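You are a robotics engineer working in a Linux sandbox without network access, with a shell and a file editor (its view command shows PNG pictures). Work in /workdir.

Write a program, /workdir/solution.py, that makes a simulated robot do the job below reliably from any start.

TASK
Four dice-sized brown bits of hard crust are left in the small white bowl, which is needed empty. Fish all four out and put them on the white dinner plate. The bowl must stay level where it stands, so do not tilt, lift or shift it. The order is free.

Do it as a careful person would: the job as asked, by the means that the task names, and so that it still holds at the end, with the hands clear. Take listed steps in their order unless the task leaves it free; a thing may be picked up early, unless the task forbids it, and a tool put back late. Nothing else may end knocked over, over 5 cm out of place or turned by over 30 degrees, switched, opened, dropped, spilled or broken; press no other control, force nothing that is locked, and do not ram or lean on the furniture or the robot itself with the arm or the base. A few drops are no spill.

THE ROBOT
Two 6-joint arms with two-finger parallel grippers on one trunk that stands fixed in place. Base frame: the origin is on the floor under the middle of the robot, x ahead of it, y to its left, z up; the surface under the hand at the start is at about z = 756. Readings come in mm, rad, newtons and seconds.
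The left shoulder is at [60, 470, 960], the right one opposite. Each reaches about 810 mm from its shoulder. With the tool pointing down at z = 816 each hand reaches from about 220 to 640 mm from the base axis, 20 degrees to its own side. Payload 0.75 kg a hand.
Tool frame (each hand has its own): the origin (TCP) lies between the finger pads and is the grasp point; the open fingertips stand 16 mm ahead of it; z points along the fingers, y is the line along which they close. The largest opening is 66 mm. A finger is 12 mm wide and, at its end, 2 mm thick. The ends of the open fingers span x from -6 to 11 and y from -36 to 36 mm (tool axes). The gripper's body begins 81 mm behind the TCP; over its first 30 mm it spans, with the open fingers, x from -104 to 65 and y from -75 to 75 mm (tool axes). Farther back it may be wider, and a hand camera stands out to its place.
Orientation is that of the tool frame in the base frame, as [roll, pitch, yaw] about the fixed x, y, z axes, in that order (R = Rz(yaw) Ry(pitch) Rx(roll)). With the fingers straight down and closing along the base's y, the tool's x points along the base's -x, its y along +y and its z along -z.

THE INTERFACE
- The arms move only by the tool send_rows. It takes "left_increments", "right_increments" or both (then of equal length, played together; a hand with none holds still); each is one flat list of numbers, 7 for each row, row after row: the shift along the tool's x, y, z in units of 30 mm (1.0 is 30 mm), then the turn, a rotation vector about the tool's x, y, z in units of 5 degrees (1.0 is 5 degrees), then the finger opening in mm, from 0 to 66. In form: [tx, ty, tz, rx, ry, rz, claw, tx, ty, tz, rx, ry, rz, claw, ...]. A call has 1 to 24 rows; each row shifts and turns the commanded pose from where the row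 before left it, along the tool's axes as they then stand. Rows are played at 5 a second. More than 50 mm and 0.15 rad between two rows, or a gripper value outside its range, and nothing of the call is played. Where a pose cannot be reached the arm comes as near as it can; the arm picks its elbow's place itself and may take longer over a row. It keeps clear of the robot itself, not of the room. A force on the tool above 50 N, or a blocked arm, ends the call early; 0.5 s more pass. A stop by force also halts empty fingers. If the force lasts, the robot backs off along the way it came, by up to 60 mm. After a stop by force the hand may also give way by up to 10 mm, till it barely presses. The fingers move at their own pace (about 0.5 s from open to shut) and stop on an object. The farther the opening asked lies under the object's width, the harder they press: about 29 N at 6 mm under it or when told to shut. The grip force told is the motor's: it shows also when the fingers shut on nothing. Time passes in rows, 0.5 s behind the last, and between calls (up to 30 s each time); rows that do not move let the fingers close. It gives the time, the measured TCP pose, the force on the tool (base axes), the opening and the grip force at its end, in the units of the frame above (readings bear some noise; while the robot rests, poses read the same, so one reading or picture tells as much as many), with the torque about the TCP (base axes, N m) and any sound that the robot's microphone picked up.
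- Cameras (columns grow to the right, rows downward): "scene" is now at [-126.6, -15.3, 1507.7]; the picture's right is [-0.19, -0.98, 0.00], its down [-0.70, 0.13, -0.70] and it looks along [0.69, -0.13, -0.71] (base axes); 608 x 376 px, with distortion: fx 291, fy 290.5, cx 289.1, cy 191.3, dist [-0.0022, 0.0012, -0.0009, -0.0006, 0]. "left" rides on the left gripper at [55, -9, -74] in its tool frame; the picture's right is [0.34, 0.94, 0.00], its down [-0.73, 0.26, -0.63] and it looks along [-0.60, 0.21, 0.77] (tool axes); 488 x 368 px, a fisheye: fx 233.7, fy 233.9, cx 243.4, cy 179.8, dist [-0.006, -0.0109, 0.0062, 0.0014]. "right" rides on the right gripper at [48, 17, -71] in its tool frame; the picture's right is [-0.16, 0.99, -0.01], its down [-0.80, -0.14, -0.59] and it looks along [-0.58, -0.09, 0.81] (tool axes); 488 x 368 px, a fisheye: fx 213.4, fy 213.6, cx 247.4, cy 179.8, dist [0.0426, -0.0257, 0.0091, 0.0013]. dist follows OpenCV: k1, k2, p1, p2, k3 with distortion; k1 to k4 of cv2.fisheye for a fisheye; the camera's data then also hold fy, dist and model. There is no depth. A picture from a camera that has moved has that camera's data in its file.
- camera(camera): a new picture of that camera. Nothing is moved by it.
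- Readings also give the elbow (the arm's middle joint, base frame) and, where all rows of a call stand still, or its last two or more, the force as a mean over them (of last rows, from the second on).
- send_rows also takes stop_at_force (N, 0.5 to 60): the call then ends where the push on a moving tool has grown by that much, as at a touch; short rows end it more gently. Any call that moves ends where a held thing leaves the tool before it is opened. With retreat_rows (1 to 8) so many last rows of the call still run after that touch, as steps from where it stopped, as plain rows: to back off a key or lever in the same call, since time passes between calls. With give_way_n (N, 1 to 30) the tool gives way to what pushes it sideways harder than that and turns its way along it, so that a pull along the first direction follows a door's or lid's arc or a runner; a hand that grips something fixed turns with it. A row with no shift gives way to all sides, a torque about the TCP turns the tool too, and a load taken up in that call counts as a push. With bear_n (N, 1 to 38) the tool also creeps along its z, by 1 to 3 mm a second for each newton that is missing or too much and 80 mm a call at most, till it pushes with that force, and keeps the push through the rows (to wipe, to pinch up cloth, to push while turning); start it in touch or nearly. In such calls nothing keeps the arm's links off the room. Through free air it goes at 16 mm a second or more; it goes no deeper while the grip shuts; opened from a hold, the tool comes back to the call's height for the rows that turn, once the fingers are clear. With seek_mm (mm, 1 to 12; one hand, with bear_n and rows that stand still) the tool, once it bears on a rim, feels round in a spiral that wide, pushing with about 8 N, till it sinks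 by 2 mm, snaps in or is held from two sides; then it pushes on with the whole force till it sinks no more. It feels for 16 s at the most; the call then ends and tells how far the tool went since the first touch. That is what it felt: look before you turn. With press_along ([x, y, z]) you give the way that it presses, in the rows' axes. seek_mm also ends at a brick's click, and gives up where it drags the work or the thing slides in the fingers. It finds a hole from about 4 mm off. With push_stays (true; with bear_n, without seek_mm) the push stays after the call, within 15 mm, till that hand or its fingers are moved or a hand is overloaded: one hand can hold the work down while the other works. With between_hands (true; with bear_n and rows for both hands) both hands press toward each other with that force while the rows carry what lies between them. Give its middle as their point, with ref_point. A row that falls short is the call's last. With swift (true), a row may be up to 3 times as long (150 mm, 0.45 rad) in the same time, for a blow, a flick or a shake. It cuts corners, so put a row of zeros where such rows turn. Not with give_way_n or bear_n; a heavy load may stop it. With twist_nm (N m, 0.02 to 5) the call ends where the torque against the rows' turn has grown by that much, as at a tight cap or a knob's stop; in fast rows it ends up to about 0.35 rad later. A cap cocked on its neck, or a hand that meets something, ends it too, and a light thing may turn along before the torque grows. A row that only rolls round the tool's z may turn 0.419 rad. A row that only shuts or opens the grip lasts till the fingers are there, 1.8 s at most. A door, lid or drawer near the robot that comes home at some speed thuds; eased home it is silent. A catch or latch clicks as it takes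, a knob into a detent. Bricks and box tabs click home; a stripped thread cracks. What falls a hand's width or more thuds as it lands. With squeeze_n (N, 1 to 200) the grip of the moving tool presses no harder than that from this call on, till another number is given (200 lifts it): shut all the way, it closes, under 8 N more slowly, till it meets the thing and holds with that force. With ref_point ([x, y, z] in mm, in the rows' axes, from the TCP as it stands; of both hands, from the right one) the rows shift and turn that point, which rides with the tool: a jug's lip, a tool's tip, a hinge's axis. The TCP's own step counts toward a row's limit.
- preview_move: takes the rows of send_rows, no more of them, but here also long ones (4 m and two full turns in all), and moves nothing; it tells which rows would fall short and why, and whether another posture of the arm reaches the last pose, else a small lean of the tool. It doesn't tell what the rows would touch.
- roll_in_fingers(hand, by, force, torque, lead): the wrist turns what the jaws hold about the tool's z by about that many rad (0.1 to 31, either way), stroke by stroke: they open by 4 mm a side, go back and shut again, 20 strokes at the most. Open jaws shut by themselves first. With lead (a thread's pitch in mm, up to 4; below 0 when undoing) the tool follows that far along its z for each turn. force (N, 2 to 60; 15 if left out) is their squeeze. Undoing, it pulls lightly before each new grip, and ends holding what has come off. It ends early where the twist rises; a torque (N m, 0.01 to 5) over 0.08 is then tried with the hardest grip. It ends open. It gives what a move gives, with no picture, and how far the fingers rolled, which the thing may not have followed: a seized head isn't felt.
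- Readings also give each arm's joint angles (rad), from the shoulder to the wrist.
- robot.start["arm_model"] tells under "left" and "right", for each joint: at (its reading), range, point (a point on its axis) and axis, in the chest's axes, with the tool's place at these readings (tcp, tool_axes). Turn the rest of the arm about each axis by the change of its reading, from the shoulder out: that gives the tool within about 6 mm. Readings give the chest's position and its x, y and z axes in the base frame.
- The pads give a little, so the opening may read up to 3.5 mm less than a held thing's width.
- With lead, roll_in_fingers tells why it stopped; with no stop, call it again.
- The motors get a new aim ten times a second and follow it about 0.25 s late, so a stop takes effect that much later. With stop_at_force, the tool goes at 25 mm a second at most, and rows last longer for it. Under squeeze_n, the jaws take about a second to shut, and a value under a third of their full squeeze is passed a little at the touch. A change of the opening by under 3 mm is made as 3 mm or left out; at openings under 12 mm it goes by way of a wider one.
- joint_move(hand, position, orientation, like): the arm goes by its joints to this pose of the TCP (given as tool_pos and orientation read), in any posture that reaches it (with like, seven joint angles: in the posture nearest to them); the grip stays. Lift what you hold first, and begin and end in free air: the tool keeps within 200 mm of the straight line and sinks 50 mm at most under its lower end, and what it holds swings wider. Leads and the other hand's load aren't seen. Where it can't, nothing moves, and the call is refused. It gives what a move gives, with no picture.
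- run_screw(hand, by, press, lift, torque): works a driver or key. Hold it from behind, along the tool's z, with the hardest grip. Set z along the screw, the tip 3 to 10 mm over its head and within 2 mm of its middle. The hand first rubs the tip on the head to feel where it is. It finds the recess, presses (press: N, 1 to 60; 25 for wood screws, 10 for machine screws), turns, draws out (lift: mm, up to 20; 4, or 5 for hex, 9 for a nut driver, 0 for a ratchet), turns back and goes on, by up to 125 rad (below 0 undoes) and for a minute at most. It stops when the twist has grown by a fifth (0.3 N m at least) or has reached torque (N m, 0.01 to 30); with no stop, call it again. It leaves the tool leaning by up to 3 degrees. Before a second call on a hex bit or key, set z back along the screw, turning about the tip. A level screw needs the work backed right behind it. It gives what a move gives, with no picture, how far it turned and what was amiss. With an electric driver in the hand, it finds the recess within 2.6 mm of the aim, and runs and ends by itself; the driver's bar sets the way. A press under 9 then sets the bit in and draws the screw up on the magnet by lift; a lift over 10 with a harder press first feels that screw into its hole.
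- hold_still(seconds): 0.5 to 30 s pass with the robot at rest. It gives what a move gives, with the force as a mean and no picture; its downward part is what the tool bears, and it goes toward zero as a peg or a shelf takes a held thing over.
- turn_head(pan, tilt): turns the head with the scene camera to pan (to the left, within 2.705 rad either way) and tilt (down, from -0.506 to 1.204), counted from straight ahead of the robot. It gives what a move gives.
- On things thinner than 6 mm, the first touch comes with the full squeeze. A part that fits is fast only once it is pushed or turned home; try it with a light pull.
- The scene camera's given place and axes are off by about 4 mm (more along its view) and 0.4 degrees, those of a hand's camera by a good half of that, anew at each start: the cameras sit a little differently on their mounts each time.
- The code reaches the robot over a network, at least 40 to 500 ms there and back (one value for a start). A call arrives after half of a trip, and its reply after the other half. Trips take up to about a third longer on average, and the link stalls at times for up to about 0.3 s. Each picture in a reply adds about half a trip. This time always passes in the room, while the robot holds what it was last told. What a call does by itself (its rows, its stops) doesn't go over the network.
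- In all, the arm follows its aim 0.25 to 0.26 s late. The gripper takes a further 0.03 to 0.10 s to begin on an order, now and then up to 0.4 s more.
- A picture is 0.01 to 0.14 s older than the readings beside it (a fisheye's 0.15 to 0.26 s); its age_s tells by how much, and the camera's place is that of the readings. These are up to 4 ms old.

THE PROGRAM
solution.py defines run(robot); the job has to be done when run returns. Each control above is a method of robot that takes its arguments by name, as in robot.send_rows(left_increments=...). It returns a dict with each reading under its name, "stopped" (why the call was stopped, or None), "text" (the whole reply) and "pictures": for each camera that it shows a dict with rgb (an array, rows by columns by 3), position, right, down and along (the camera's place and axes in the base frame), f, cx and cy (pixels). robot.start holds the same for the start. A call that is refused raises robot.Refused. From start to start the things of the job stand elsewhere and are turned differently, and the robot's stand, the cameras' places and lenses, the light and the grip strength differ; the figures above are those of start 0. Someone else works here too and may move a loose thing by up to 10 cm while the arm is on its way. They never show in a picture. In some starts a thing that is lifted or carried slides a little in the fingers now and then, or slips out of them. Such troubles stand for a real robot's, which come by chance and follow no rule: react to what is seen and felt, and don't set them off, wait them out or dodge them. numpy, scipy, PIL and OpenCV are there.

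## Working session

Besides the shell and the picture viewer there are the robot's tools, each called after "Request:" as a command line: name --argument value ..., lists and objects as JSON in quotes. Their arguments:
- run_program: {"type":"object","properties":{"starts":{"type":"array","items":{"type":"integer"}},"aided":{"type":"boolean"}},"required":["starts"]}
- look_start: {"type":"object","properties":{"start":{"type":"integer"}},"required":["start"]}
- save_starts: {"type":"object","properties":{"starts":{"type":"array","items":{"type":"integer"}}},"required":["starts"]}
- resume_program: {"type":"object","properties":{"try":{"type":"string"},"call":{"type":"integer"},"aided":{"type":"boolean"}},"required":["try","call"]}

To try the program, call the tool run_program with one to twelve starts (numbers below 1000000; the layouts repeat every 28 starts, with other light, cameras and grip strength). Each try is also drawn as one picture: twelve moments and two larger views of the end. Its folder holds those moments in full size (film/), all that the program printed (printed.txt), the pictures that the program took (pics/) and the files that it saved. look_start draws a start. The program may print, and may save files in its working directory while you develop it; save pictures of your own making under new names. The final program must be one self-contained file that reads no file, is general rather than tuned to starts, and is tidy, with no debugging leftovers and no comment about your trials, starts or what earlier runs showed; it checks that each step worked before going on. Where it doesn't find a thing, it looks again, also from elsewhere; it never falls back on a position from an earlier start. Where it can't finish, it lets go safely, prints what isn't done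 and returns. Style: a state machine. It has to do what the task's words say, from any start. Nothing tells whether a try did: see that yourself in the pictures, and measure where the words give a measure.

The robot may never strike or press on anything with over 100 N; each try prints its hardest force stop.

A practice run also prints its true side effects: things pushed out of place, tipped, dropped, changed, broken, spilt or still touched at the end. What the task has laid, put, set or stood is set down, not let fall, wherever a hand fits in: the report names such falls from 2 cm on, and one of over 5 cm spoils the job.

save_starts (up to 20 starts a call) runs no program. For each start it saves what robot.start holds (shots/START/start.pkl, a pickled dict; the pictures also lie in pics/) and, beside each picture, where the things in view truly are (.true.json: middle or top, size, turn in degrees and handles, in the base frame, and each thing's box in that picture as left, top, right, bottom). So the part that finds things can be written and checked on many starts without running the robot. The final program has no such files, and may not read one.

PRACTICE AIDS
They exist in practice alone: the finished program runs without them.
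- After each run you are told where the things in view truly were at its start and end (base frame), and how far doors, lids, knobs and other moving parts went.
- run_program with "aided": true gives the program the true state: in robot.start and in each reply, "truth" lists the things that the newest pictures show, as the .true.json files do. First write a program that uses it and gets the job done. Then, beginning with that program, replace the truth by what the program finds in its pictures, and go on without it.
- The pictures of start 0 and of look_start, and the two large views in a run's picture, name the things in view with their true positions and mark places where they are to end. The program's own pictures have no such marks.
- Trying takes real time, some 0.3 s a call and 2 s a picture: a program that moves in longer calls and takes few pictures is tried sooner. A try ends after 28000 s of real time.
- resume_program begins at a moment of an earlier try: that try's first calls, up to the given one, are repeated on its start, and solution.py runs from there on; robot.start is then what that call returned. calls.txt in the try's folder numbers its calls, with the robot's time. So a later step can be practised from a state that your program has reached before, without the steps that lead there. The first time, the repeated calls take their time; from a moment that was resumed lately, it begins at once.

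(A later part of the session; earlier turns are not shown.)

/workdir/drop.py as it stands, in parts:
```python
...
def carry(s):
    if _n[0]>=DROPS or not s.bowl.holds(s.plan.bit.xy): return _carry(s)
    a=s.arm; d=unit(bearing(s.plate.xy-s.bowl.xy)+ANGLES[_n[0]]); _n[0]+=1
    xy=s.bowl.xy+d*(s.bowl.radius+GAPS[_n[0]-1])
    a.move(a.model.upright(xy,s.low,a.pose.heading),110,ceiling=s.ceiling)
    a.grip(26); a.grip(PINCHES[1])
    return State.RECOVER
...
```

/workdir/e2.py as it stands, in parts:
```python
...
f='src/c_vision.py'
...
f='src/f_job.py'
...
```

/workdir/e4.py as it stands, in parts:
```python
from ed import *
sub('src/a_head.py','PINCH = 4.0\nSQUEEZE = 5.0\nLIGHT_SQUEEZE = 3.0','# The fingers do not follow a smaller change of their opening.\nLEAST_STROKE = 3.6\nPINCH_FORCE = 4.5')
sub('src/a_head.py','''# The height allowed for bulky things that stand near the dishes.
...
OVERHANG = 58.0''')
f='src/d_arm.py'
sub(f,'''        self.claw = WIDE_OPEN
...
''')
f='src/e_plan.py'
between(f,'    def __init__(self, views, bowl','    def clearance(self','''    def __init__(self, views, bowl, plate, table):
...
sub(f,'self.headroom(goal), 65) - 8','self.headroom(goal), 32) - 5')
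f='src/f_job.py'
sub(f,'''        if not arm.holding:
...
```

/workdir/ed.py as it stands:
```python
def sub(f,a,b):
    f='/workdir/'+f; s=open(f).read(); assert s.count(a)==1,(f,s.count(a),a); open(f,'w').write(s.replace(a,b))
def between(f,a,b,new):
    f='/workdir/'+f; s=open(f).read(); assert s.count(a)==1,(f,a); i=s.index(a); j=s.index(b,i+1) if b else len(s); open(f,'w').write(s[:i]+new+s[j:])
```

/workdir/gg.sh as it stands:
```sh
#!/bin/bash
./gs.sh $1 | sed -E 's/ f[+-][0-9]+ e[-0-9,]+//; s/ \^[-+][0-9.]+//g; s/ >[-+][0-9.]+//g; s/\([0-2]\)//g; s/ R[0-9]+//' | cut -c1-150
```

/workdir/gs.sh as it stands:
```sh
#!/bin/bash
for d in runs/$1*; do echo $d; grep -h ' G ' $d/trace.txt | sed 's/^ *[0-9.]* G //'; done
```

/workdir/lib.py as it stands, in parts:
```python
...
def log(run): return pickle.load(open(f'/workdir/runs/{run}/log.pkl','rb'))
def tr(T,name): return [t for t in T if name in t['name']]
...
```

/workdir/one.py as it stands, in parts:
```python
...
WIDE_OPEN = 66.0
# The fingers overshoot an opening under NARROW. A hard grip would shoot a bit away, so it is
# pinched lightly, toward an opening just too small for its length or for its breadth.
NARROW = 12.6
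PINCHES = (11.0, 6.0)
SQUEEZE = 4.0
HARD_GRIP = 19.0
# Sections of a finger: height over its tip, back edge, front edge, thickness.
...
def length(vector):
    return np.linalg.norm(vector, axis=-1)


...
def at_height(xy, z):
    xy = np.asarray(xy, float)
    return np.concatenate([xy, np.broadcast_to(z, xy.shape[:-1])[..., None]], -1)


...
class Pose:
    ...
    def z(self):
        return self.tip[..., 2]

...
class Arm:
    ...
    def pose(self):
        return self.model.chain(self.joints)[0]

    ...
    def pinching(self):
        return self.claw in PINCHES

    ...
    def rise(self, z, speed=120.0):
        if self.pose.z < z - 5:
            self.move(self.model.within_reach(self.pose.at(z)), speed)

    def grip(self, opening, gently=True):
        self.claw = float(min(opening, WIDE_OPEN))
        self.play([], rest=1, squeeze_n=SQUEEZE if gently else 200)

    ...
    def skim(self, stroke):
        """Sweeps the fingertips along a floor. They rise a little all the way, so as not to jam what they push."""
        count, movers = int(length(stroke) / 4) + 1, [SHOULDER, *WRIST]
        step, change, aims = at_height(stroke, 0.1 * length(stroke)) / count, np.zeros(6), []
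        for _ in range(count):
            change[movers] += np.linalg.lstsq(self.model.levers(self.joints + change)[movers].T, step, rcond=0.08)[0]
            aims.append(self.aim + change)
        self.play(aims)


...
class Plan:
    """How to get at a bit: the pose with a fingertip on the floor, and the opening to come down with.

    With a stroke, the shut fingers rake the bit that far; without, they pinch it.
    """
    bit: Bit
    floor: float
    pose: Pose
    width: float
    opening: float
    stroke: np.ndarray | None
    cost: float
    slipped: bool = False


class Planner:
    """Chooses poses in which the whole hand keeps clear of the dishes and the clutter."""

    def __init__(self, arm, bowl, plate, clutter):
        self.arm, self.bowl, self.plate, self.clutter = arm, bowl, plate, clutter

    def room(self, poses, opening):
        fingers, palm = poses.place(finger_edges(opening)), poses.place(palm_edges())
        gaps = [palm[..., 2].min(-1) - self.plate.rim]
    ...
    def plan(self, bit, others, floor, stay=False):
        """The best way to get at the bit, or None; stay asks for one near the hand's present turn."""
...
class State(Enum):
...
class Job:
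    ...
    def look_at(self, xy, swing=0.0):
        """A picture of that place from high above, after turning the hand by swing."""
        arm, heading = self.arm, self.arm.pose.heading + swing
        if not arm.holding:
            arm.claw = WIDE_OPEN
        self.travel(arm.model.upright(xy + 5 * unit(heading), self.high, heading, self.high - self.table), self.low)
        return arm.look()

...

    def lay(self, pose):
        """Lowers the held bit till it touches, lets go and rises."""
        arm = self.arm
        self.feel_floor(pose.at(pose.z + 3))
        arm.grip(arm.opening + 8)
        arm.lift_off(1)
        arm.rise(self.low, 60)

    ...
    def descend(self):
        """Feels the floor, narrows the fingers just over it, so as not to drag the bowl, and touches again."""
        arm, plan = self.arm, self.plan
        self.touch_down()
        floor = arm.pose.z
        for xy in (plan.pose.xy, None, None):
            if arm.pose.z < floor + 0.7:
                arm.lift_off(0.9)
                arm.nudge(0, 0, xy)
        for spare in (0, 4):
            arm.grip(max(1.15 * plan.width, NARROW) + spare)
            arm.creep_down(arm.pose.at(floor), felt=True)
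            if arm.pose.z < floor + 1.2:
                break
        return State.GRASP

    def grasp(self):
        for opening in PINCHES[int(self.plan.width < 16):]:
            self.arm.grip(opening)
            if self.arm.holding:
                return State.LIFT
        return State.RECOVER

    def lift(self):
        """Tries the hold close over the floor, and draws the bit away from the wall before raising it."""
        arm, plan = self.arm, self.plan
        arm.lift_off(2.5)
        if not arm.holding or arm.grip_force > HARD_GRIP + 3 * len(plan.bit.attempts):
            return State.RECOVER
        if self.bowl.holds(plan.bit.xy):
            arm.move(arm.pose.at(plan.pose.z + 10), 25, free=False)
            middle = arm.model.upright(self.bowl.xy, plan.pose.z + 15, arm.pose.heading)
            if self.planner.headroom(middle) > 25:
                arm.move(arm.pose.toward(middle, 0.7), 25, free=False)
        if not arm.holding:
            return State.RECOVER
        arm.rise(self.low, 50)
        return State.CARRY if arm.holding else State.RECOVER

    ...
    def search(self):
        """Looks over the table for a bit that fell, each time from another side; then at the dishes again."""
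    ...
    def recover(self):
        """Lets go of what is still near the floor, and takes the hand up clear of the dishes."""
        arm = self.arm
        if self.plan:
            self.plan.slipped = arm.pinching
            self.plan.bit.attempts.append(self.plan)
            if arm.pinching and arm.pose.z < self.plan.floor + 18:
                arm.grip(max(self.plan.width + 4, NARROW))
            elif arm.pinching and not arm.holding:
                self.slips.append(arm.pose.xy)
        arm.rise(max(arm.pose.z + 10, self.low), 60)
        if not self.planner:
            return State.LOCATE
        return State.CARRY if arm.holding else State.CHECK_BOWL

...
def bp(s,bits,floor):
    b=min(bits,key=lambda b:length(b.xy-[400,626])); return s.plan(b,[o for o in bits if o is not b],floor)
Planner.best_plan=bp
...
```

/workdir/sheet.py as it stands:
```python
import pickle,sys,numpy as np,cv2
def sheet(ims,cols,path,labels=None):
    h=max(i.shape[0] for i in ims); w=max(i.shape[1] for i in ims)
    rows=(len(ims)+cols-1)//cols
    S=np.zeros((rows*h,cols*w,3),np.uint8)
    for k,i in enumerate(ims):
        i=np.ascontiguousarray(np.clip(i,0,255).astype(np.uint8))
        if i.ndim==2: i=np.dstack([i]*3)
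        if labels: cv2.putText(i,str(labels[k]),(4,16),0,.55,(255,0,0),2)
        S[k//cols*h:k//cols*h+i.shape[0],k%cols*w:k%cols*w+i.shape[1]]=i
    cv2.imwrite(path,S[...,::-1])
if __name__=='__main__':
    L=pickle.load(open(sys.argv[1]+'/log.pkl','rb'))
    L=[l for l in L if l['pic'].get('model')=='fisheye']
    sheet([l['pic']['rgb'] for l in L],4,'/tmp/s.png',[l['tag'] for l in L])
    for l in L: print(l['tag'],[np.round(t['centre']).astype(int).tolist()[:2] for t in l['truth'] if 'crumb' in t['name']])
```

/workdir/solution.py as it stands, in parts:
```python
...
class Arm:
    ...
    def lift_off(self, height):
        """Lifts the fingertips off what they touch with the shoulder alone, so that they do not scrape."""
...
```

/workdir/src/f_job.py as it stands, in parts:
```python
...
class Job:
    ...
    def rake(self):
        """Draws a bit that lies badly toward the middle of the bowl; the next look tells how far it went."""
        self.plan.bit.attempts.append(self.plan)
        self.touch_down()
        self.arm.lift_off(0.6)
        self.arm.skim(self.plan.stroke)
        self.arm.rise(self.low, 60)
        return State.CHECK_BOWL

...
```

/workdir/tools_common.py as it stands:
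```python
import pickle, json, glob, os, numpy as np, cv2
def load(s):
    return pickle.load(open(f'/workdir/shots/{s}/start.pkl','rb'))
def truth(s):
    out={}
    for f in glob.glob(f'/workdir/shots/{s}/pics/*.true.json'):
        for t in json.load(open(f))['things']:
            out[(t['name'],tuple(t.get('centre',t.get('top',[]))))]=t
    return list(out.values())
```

```bash
cd /workdir && awk '/RAKE/{n++} n>=1&&n<=2' runs/038_start29/trace.txt | grep -v 'plan\|dish\|bits\|pic' | awk '/RAKE/{p=1} p; / G /{p=0}' | cut -c1-170; python - <<'E'
from lib import *
L=log('038_start1')['log']; print([(i,np.int32(t['centre']).tolist()) for i,l in enumerate(L) if i>=69 for t in tr(l['truth'],'crumb') if t['centre'][2]!=768][:3])
M=log('038_start29')['log']
sheet([L[i]['pic']['rgb'] for i in(69,71,75)]+[M[i]['pic']['rgb'] for i in(25,28,29)],3,'/tmp/s.png',['1 69','1 71','1 75','29 25','29 28','29 29'])
E
```

```text
 153.8 RAKE
 155.4    move [399.4 633.3 771. ] h4 l[  0.  -20.1] err [ 0.5 -1.7  0.1] F [1.1, 1.1, 6.0] o 0.0
 156.2       g [399.7 631.9 770.6] [-10.8, -1.9, 3.7] ([401, 619, 766], 52.0, 0, 20) [[402.0, 586.0]] o 0.0 18.3
 157.1       g [399.5 632.5 770.4] [-7.1, -3.3, 5.4] ([401, 619, 766], 52.0, 0, 20) [[402.0, 586.0]] o 0.0 18.3
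 157.9       g [399.2 633.5 769.6] [-7.0, -2.6, 5.4] ([401, 619, 766], 52.0, 0, 20) [[402.0, 586.0]] o 0.0 18.5
 158.7       g [398.4 633.8 768.1] [-8.7, -1.5, 6.0] ([401, 619, 766], 52.0, 0, 20) [[402.0, 586.0]] o 0.0 18.5
 159.6       g [399.4 633.1 766.6] [-8.3, -3.4, 5.8] ([401, 619, 766], 52.0, 0, 20) [[402.0, 586.0]] o 0.0 18.7
 160.4       g [400.2 632.9 765.8] [-7.5, -1.9, 6.0] ([401, 619, 766], 52.0, 0, 20) [[402.0, 586.0]] o 0.0 18.7
 161.2       g [400.3 633.9 765.5] [-2.0, -1.8, 5.5] ([401, 619, 766], 52.0, 0, 20) [[402.0, 586.0]] o 0.0 18.4
 162.1       g [399.7 633.9 763.8] [-3.5, -1.3, 5.7] ([401, 619, 766], 52.0, 0, 20) [[402.0, 586.0]] o 0.0 18.7
 162.9       g [399.1 633.7 762.7] [-3.3, -1.4, 5.4] ([401, 619, 766], 52.0, 0, 20) [[402.0, 586.0]] o 0.0 17.8
 163.8       g [399.  633.7 762.6] [-4.4, -1.2, 7.0] ([401, 619, 766], 52.0, 0, 20) [[402.0, 586.0]] o 0.0 18.5
 164.6       g [398.9 633.9 762.3] [-4.6, -1.6, 12.0] ([401, 619, 766], 52.0, 0, 20) [[402.0, 586.0]] o 0.0 18.2
 164.6    felt 0.2
 165.5       g [399.  634.2 762.7] [7.5, 1.8, -5.6] ([401, 619, 766], 52.0, 0, 20) [[402.0, 587.0]] o 0.0 18.3
 166.3       g [399.  634.3 762.9] [8.8, 1.1, -8.6] ([401, 619, 766], 52.0, 0, 20) [[402.0, 587.0]] o 0.0 18.2
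 167.2       g [398.8 634.  762.9] [1.6, -0.4, -8.9] ([401, 619, 766], 52.0, 0, 20) [[402.0, 586.0]] o 0.0 18.1
 168.1       g [398.8 634.  763. ] [1.7, 0.0, -10.4] ([401, 619, 766], 52.0, 0, 20) [[402.0, 586.0]] o 0.0 18.3
 170.3       skim [402.9 604.3 768.1] [7.5, 2.4, -7.6] ([405, 598, 766], 50.0, 0, 20) [[402.0, 577.0]] o 0.0 17.9
 172.2    move [402.9 604.3 832.9] h14 l[ -2.4 -12.2] err [-2.6 -0.5 -0.9] F [-1.0, 0.2, -11.0] o 0.0
 172.2 G 154s l0,-20 w17/0 R6 c20x12 a-48 r31 $6 f+0 e-0,1 ^+0.7 z+5.8 F-8 r21(9) =0.0 raked B9
 185.0 RAKE
 186.6    move [414.8 612.5 771.1] h-41 l[  0.  -17.2] err [1.2 0.4 0.1] F [3.2, 1.0, 6.4] o 0.0
 187.4       g [414.7 611.6 770.4] [-10.7, -1.8, 2.3] ([405, 598, 766], 50.0, 0, 20) [[402.0, 577.0]] o 0.0 18.8
 188.3       g [415.8 612.7 771. ] [-6.6, -1.7, 5.5] ([405, 598, 766], 50.0, 0, 20) [[402.0, 577.0]] o 0.0 19.1
 189.2       g [416.  612.5 770.5] [-3.1, -0.3, 5.8] ([405, 598, 766], 50.0, 0, 20) [[402.0, 577.0]] o 0.0 19.4
 190.0       g [415.4 612.1 768.7] [-5.7, -1.5, 4.7] ([405, 598, 766], 50.0, 0, 20) [[402.0, 577.0]] o 0.0 18.9
 191.0       g [414.8 612.  767.7] [-6.0, -1.5, 4.7] ([405, 598, 766], 50.0, 0, 20) [[402.0, 577.0]] o 0.0 19.4
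 191.8       g [413.9 612.6 766.2] [-7.9, -0.9, 5.9] ([405, 598, 766], 50.0, 0, 20) [[402.0, 577.0]] o 0.0 18.9
 192.7       g [413.1 612.3 764.1] [-9.5, -1.8, 6.6] ([405, 598, 766], 50.0, 0, 20) [[402.0, 577.0]] o 0.0 19.2
 193.5       g [414.6 612.8 764.3] [-0.1, -0.4, 5.6] ([405, 598, 766], 50.0, 0, 20) [[402.0, 577.0]] o 0.0 19.6
 194.3       g [414.  612.7 763.2] [-3.8, 0.1, 4.7] ([405, 598, 766], 50.0, 0, 20) [[402.0, 577.0]] o 0.0 19.1
 195.2       g [413.9 612.7 762.9] [-7.1, -0.2, 8.6] ([405, 598, 766], 50.0, 0, 20) [[402.0, 577.0]] o 0.0 18.7
 196.0       g [414.  612.  762.7] [-6.6, -1.8, 9.3] ([404, 597, 766], 50.0, 0, 20) [[402.0, 576.0]] o 0.0 19.4
 196.0    felt 0.6
 197.0       g [414.4 611.8 763.4] [3.7, 2.1, -3.6] ([405, 597, 766], 50.0, 0, 20) [[402.0, 576.0]] o 0.0 19.2
 198.6       skim [402.  596.9 762.6] [-3.1, -1.2, -6.4] ([394, 581, 766], 58.0, 0, 20) [[394.0, 559.0]] o 0.0 19.4
 200.5    move [402.  596.9 832.9] h-33 l[ -1.1 -11.8] err [-0.7 -1.  -1.6] F [-1.4, -1.0, -10.7] o 0.0
 200.5 G 185s l0,-17 w18/0 R7 c20x12 a89 r22 $7 f+1 e-0,-1(1) ^+0.7 z-0.2 F-6 r22(19) =0.0(1) raked B20
[(69, [439, 649, 820]), (70, [439, 649, 820]), (71, [439, 649, 820])]
```

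View /tmp/s.png

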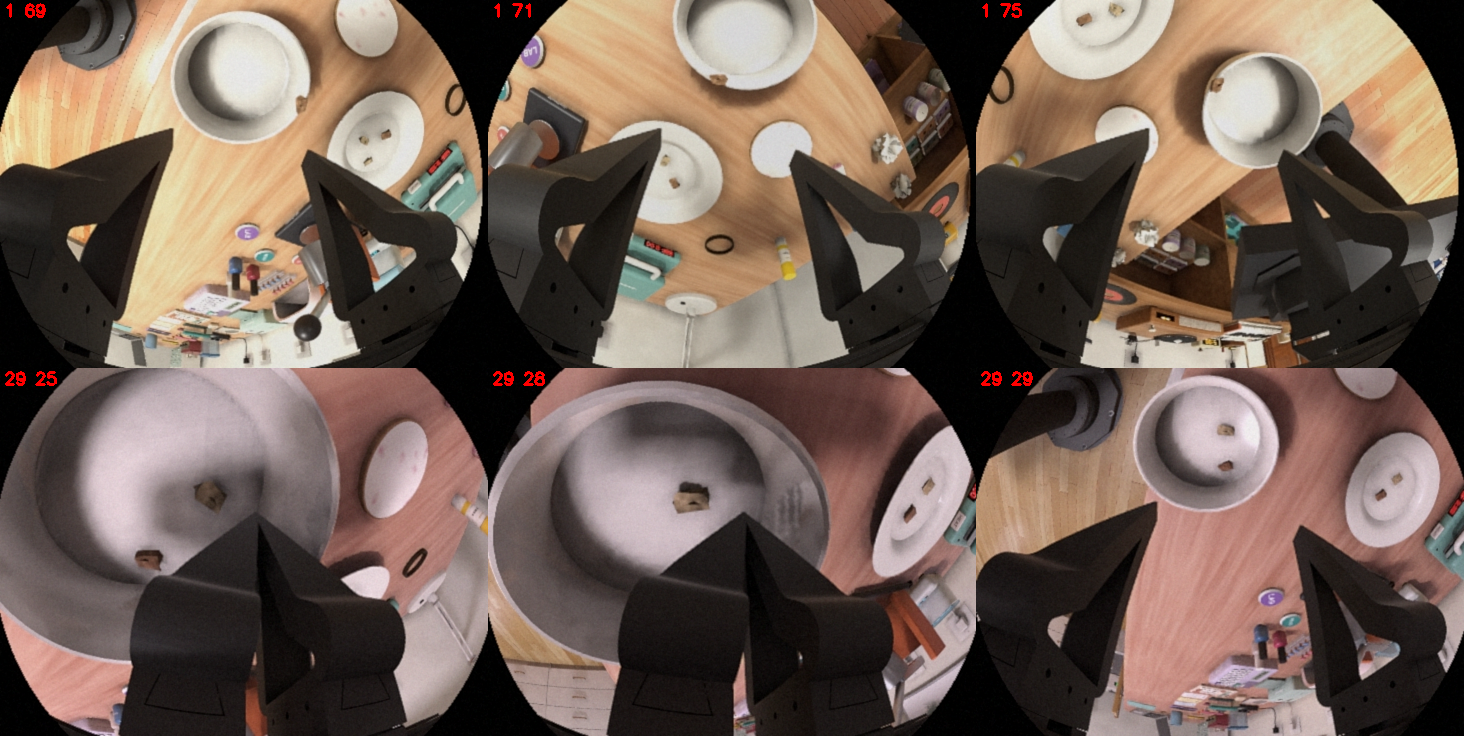

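```bash
cd /workdir && grep -h ' G .*raked' runs/02[3-9]*/trace.txt runs/03*/trace.txt | python -c "
import re,sys
R=[]
for l in sys.stdin:
    m=re.search(r' r(\d+) .* f([-+]\d+) .*\^([-+.\d]+)\S* z([-+.\d]+) F\S+ r(\d+)(\((\d+)\))?',l)
    if m: R.append((float(m[3]),float(m[4]),int(m[1]),int(m[5]),int(m[7] or 0),int(m[2])))
print(' | '.join('%.1f %.0f r%d>%d B%d f%d'%r for r in sorted(R)))
"; grep -B6 'RECOVER' runs/038_start1/trace.txt | grep -v ' g \[' | awk '/ALIGN|APPROACH/{p=4} p-->0' | cut -c1-170
```

```text
0.6 5 r40>13 B0 f3 | 0.7 -0 r22>22 B19 f1 | 0.7 4 r27>12 B0 f0 | 0.7 4 r40>34 B0 f-1 | 0.7 5 r29>14 B0 f1 | 0.7 5 r40>34 B1 f7 | 0.7 6 r31>9 B0 f0 | 0.7 6 r31>21 B9 f0 | 0.7 6 r29>13 B0 f1 | 0.7 7 r37>13 B0 f1 | 0.7 7 r37>14 B1 f-2 | 0.8 5 r39>4 B0 f2 | 0.8 5 r27>7 B0 f-1 | 0.8 5 r40>39 B0 f7 | 0.8 6 r48>42 B0 f7 | 0.8 7 r34>12 B0 f-2 | 0.9 2 r20>9 B1 f3 | 0.9 4 r20>9 B0 f3 | 0.9 5 r24>8 B0 f0 | 0.9 6 r46>46 B0 f6 | 1.0 2 r29>17 B10 f7 | 1.0 2 r18>9 B0 f0 | 1.1 0 r25>6 B5 f9 | 1.1 4 r31>6 B1 f-1 | 1.1 5 r31>7 B0 f1 | 1.1 5 r31>9 B1 f0 | 1.1 6 r37>13 B1 f1 | 1.2 5 r38>22 B4 f1 | 1.2 5 r27>9 B0 f0 | 1.2 7 r31>15 B0 f0 | 1.3 6 r34>14 B1 f1 | 1.4 4 r35>11 B2 f0 | 1.4 5 r49>45 B0 f0 | 1.4 6 r31>22 B0 f-4 | 1.4 6 r33>11 B0 f0 | 1.6 5 r43>32 B1 f2 | 1.6 5 r33>10 B0 f1 | 1.6 6 r39>9 B0 f0 | 1.6 7 r37>13 B0 f-3 | 1.6 7 r39>14 B0 f-2 | 1.7 3 r19>11 B0 f-1 | 1.7 7 r37>25 B0 f0 | 1.7 8 r35>23 B0 f0 | 1.8 4 r39>14 B0 f0 | 1.8 7 r29>16 B1 f5 | 1.9 6 r26>11 B0 f0 | 1.9 7 r45>45 B0 f6 | 1.9 7 r36>13 B0 f0 | 1.9 8 r35>22 B9 f2 | 2.1 4 r26>9 B0 f0 | 2.1 5 r35>13 B0 f-2 | 2.1 5 r19>15 B1 f-2 | 2.2 4 r16>5 B0 f0 | 2.2 5 r25>11 B0 f-2 | 2.3 8 r34>25 B0 f3 | 2.3 9 r40>22 B0 f0 | 2.9 7 r38>22 B0 f0 | 3.1 6 r34>34 B0 f4 | 3.3 9 r33>32 B1 f0 | 3.4 5 r35>26 B0 f1 | 3.6 5 r30>17 B1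 f-2 | 3.6 9 r46>39 B0 f2 | 4.0 5 r19>10 B0 f6
  68.1 ALIGN
  69.4       grip [400.7 629.7 833.4] [-1.1, 0.8, 5.4] ([422, 599, 766], 49.0, 0, 20) [[402.0, 589.0]] o 22.0 0.2
  70.4    move [402.6 626.9 823.9] h-118 l[22.9  2.9] err [ 0.2 -0.9  0.2] F [2.9, 1.2, 6.2] o 22.0
  72.0    move [402.6 626.9 791.5] h-118 l[22.9  2.9] err [ 0.6 -2.2  0.1] F [3.1, -0.2, 7.8] o 22.0
  79.8 ALIGN
  81.4       grip [419.1 564.8 831.6] [-0.1, 0.6, 4.0] ([407, 571, 766], -89.0, 0, 22) [[402.0, 589.0]] o 0.0 26.0
  81.4 RECOVER
--
 556.0 APPROACH
 556.0 RECOVER
--
 593.5    move [440.2 597.5 776.8] h-137 l[19.4 -9.9] err [-1.3  1.7 -1.1] F [5.3, 2.7, -10.6] o 7.2
```

```bash
cd /workdir && cat > e.py <<'E'
from ed import *
between('src/a_head.py','# The fingers overshoot','SQUEEZE =','''# A hard grip would shoot a bit away, so it is pinched lightly, from close by and toward an
# opening that is not much too small for its breadth or its length.
SIDE_PINCH = 4.5
END_PINCH = 10.5
''')
sub('src/d_arm.py','return self.claw in PINCHES','return self.claw in (SIDE_PINCH, END_PINCH)')
sub('src/d_arm.py','at_height(stroke, 0.1 * length(stroke)) / count','at_height(stroke, 2.4) / count')
between('src/f_job.py','    def grasp(self):','    def lift(self)','''    def grasp(self):
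        self.arm.grip(self.plan.pinch)
        return State.LIFT if self.holds_well() else State.RECOVER

''')
sub('src/f_job.py','''        if not arm.holding or arm.grip_force > HARD_GRIP + 3 * len(plan.bit.attempts):
''','''        if not self.holds_well():
''')
sub('src/f_job.py','''        if not arm.holding:
            return State.RECOVER
        arm.rise(self.low, 50)''','''        if not self.holds_well():
            return State.RECOVER
        arm.rise(self.low, 50)''')
sub('src/f_job.py','''    def lay(self, pose):''','''    def holds_well(self):
        """Whether the bit is held neither by a thin edge nor too hard; less is asked after failed attempts."""
        arm, failures = self.arm, sum(plan.slipped for plan in self.plan.bit.attempts)
        return (arm.holding and arm.opening > arm.claw + 3 - 0.6 * failures
                and arm.grip_force < HARD_GRIP + 3 * failures)

    def lay(self, pose):''')
sub('src/a_head.py','HARD_GRIP = 19.0','HARD_GRIP = 22.0')
sub('src/f_job.py','max(1.15 * plan.width, NARROW) + spare','plan.snug + spare')
sub('src/f_job.py','max(self.plan.width + 4, NARROW)','self.plan.snug + 2.5')
sub('src/e_plan.py','''    slipped: bool = False
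''','''    slipped: bool = False

    @cached_property
    def pinch(self):
        return END_PINCH if abs(np.sin(self.pose.heading - self.bit.direction)) > 0.8 else SIDE_PINCH

    @property
    def snug(self):
        """The opening from which the pinch begins."""
        return max(1.15 * self.width, self.pinch + 8.1)
''')
E
python e.py; grep -n "NARROW\|PINCHES" src/*.py dev.py drop.py; sed -i 's/PINCHES\[1\]/SIDE_PINCH/' drop.py;  (cat src/*.py dev.py; tail -6 one.py | sed 's/\[400,626\]/[368,590]/') > solution.py; tail -4 solution.py
```

```text
drop.py:8:    a.grip(26); a.grip(PINCHES[1])
    b=min(bits,key=lambda b:length(b.xy-[368,590])); return s.plan(b,[o for o in bits if o is not b],floor)
Planner.best_plan=bp
_cp=Job.check_plate
Job.check_plate=lambda s: State.WITHDRAW if s.laid else _cp(s)
```

Request:
run_program --starts '[1]' --aided true

```text
start 1: the program ran to its end; ended at 72 s after 76 calls; force stops 0; side effects: none; picture: runs/039_start1/film.png
truly, at the start (base frame, mm): dinner plate middle [542.0, 774.0, 770.0], turned -150.0 degrees; crumb of crust middle [403.0, 622.0, 766.0], turned 53.0 degrees; crumb of crust middle [405.0, 571.0, 766.0], turned -85.0 degrees; crumb of crust middle [368.0, 587.0, 766.0], turned 103.0 degrees; small bowl middle [404.0, 589.0, 787.0], turned 145.0 degrees; blank coaster middle [364.0, 770.0, 761.0], turned 145.0 degrees
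truly, at the end (base frame, mm): crumb of crust middle [526.0, 797.0, 768.0], turned 178.0 degrees; dinner plate middle [544.0, 773.0, 770.0], turned -150.0 degrees; small bowl middle [403.0, 588.0, 787.0], turned 145.0 degrees; badge press lever middle [693.0, 653.0, 875.0], turned to -0.0 degrees (shut 0.0, open 21.0); heat press start button middle [657.0, 886.0, 775.0], slid to -0.0 (shut 0.0, open 2.0); blank coaster middle [364.0, 770.0, 761.0], turned 145.0 degrees; gold bangle middle [488.0, 968.0, 763.0], turned -47.0 degrees; glue stick cap middle [361.0, 986.0, 835.0], turned -47.0 degrees; badge press middle [725.0, 683.0, 828.0], turned -47.0 degrees; heat press platen middle [703.0, 990.0, 817.0], turned to -0.0 degrees (shut 0.0, open 80.0); glue stick middle [361.0, 986.0, 796.0], turned -47.0 degrees; heat press middle [702.0, 988.0, 788.0], turned -47.0 degrees; eraser middle [259.0, 832.0, 764.0], turned -64.0 degrees; badge blank middle [679.0, 538.0, 763.0], turned -14.0 degrees; tape roll middle [262.0, 976.0, 766.0], turned -47.0 degrees; whiteboard eraser middle [203.0, 922.0, 773.0], turned -57.0 degrees
truly, parts that move: badge press lever turns from 0 (shut) to 21 (open) degrees: -0 at the start, -0 to -0 on the way, -0 at the end; desk top drawer slides from 0 (shut) to 447 (open) mm: 46.2 at the start, 46.2 to 46.2 on the way, 46.2 at the end; heat press start button slides from 0 (shut) to 2 (open) mm: -0 at the start, -0 to -0 on the way, -0 at the end; heat press platen turns from 0 (shut) to 80 (open) degrees: -0 at the start, -0 to -0 on the way, -0 at the end
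LOCA1 APPR1 GRAS1 SET_1 bowl 1
```

```bash
cd /workdir && printf 'def run(robot):\n    for _ in range(13):\n        robot.hold_still(seconds=30)\n' > solution.py
```

```text
(no output)
```

Request:
run_program --starts '[1]' --aided true

```text
start 1: the program ran to its end; ended at 397 s after 13 calls; force stops 0; side effects: none; picture: runs/040_start1/film.png
truly, at the start (base frame, mm): dinner plate middle [542.0, 774.0, 770.0], turned -150.0 degrees; crumb of crust middle [403.0, 622.0, 766.0], turned 53.0 degrees; crumb of crust middle [405.0, 571.0, 766.0], turned -85.0 degrees; crumb of crust middle [368.0, 587.0, 766.0], turned 103.0 degrees; small bowl middle [404.0, 589.0, 787.0], turned 145.0 degrees; blank coaster middle [364.0, 770.0, 761.0], turned 145.0 degrees
truly, at the end (base frame, mm): dinner plate middle [542.0, 774.0, 770.0], turned -150.0 degrees; crumb of crust middle [403.0, 622.0, 766.0], turned 53.0 degrees; crumb of crust middle [405.0, 571.0, 766.0], turned -85.0 degrees; crumb of crust middle [368.0, 587.0, 766.0], turned 103.0 degrees; small bowl middle [404.0, 589.0, 787.0], turned 145.0 degrees; blank coaster middle [364.0, 770.0, 761.0], turned 145.0 degrees
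```

```bash
cd /workdir && python - <<'E'
from ed import *
sub('src/f_job.py','self.arm.lift_off(0.6)','self.arm.lift_off(1.3)')
E
(cat src/*.py dev.py; echo 'RAKE_COST=1000') > solution.py
```

```text
(no output)
```

Request:
run_program --starts '[1]' --aided true

```text
start 1: the program ran to its end; ended at 411 s after 340 calls; force stops 1, the hardest at 50 N; side effects: crust crumb was pushed out of place; picture: runs/041_start1/film.png
truly, at the start (base frame, mm): dinner plate middle [542.0, 774.0, 770.0], turned -150.0 degrees; crumb of crust middle [403.0, 622.0, 766.0], turned 53.0 degrees; crumb of crust middle [405.0, 571.0, 766.0], turned -85.0 degrees; crumb of crust middle [368.0, 587.0, 766.0], turned 103.0 degrees; small bowl middle [404.0, 589.0, 787.0], turned 145.0 degrees; blank coaster middle [364.0, 770.0, 761.0], turned 145.0 degrees
truly, at the end (base frame, mm): crumb of crust middle [558.0, 799.0, 768.0], turned -161.0 degrees; dinner plate middle [547.0, 771.0, 770.0], turned -145.0 degrees; crumb of crust middle [549.0, 751.0, 768.0], turned 62.0 degrees; crumb of crust middle [521.0, 777.0, 768.0], turned -74.0 degrees; small bowl middle [403.0, 584.0, 787.0], turned 143.0 degrees; crumb of crust middle [592.0, 784.0, 768.0], turned -1.0 degrees; badge press lever middle [693.0, 653.0, 875.0], turned to -0.0 degrees (shut 0.0, open 21.0); heat press start button middle [657.0, 886.0, 775.0], slid to -0.0 (shut 0.0, open 2.0); blank coaster middle [364.0, 770.0, 761.0], turned 145.0 degrees; badge press middle [725.0, 683.0, 828.0], turned -47.0 degrees; gold bangle middle [488.0, 968.0, 763.0], turned -47.0 degrees; glue stick cap middle [361.0, 986.0, 835.0], turned -47.0 degrees; heat press platen middle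 [703.0, 990.0, 817.0], turned to -0.0 degrees (shut 0.0, open 80.0); glue stick middle [361.0, 986.0, 796.0], turned -47.0 degrees; heat press middle [702.0, 988.0, 788.0], turned -47.0 degrees; eraser middle [259.0, 832.0, 764.0], turned -64.0 degrees
truly, parts that move: badge press lever turns from 0 (shut) to 21 (open) degrees: -0 at the start, -0 to -0 on the way, -0 at the end; desk top drawer slides from 0 (shut) to 447 (open) mm: 46.2 at the start, 46.2 to 46.2 on the way, 46.2 at the end; heat press start button slides from 0 (shut) to 2 (open) mm: -0 at the start, -0 to -0 on the way, -0 at the end; heat press platen turns from 0 (shut) to 80 (open) degrees: -0 at the start, -0 to -0 on the way, -0 at the end; jewelry cleaner lid turns from 0 (shut) to 105 (open) degrees: -0 at the start, -0 to -0 on the way, -0 at the end
SET_DOWN was interrupted: stopped in row 1 (left hand): the force on the tool passed its limit at 50 N (the readings are from after the stop); the commanded pose is now the measured one
LOCA1 APPR11 GRAS6 SET_4 bowl 5
```

```bash
cd /workdir && ./gg.sh 041 | head -60; wc -l src/*.py; ls
```

```text
runs/041_start1
27s l6,0 w10/23 c22x12 a-2 r22 $0 o14.0 v+0.2 o10.8 g3 o10.8 g3 =9.7 ok B0
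100s l-14,0 w13/26 c20x12 a11 r26 $1 o15.8 v+0.3 o9.4 g20 o9.4 g20 =10.4 ok B0
156s l17,-3 w17/27 c18x12 a89 r38 $7 o20.2 v+0.4 o15.8 g6 o15.8 g6 =15.8 ok B0
207s l23,3 w16/26 c17x11 a-89 r39 $8 o19.1 v+0.3 o11.9 =11.9 FAIL B1
291s l29,3 w15/25 c17x11 a-69 r42 $38 o17.6 v+0.2 o7.9 g5 =7.9 FAIL B1
371s l26,3 w12/22 c17x11 a-36 r45 $62 o14.8 v+0.2 o9.4 g5 o9.4 g4 =9.4 ok B2
   62 src/a_head.py
  118 src/b_geometry.py
  297 src/c_vision.py
  319 src/d_arm.py
  174 src/e_plan.py
  401 src/f_job.py
 1371 total
armmodel.py
bowlmoves.py
brief.sh
cam.py
crumbs.py
dev.py
drift.py
drift2.py
drop.py
e.py
e1.py
e2.py
e3.py
e4.py
ed.py
exp10.py
exp2.py
exp3.py
exp4.py
exp5.py
exp6.py
exp7.py
exp8.py
exp9.py
explib.py
gg.sh
gs.sh
gstat.py
jshow.py
kin.py
lib.py
mk_tab.py
moved.py
old
one.py
pics
runs
seg.sh
segs.sh
sheet.py
shots
show.py
showbits.py
solution.py
src
start0
t_along.py
t_cal.py
t_cam.py
t_clut.py
t_corr.py
t_dbg.py
t_off.py
t_place.py
t_plan.py
t_pnp.py
t_pnp2.py
t_rim.py
t_rival.py
t_scene.py
t_shape.py
t_shape2.py
t_tab.py
t_tab0.py
t_tab2.py
t_tab3.py
t_tab4.py
t_tab5.py
t_tall.py
t_wall.py
tabcases.pkl
tools_common.py
```

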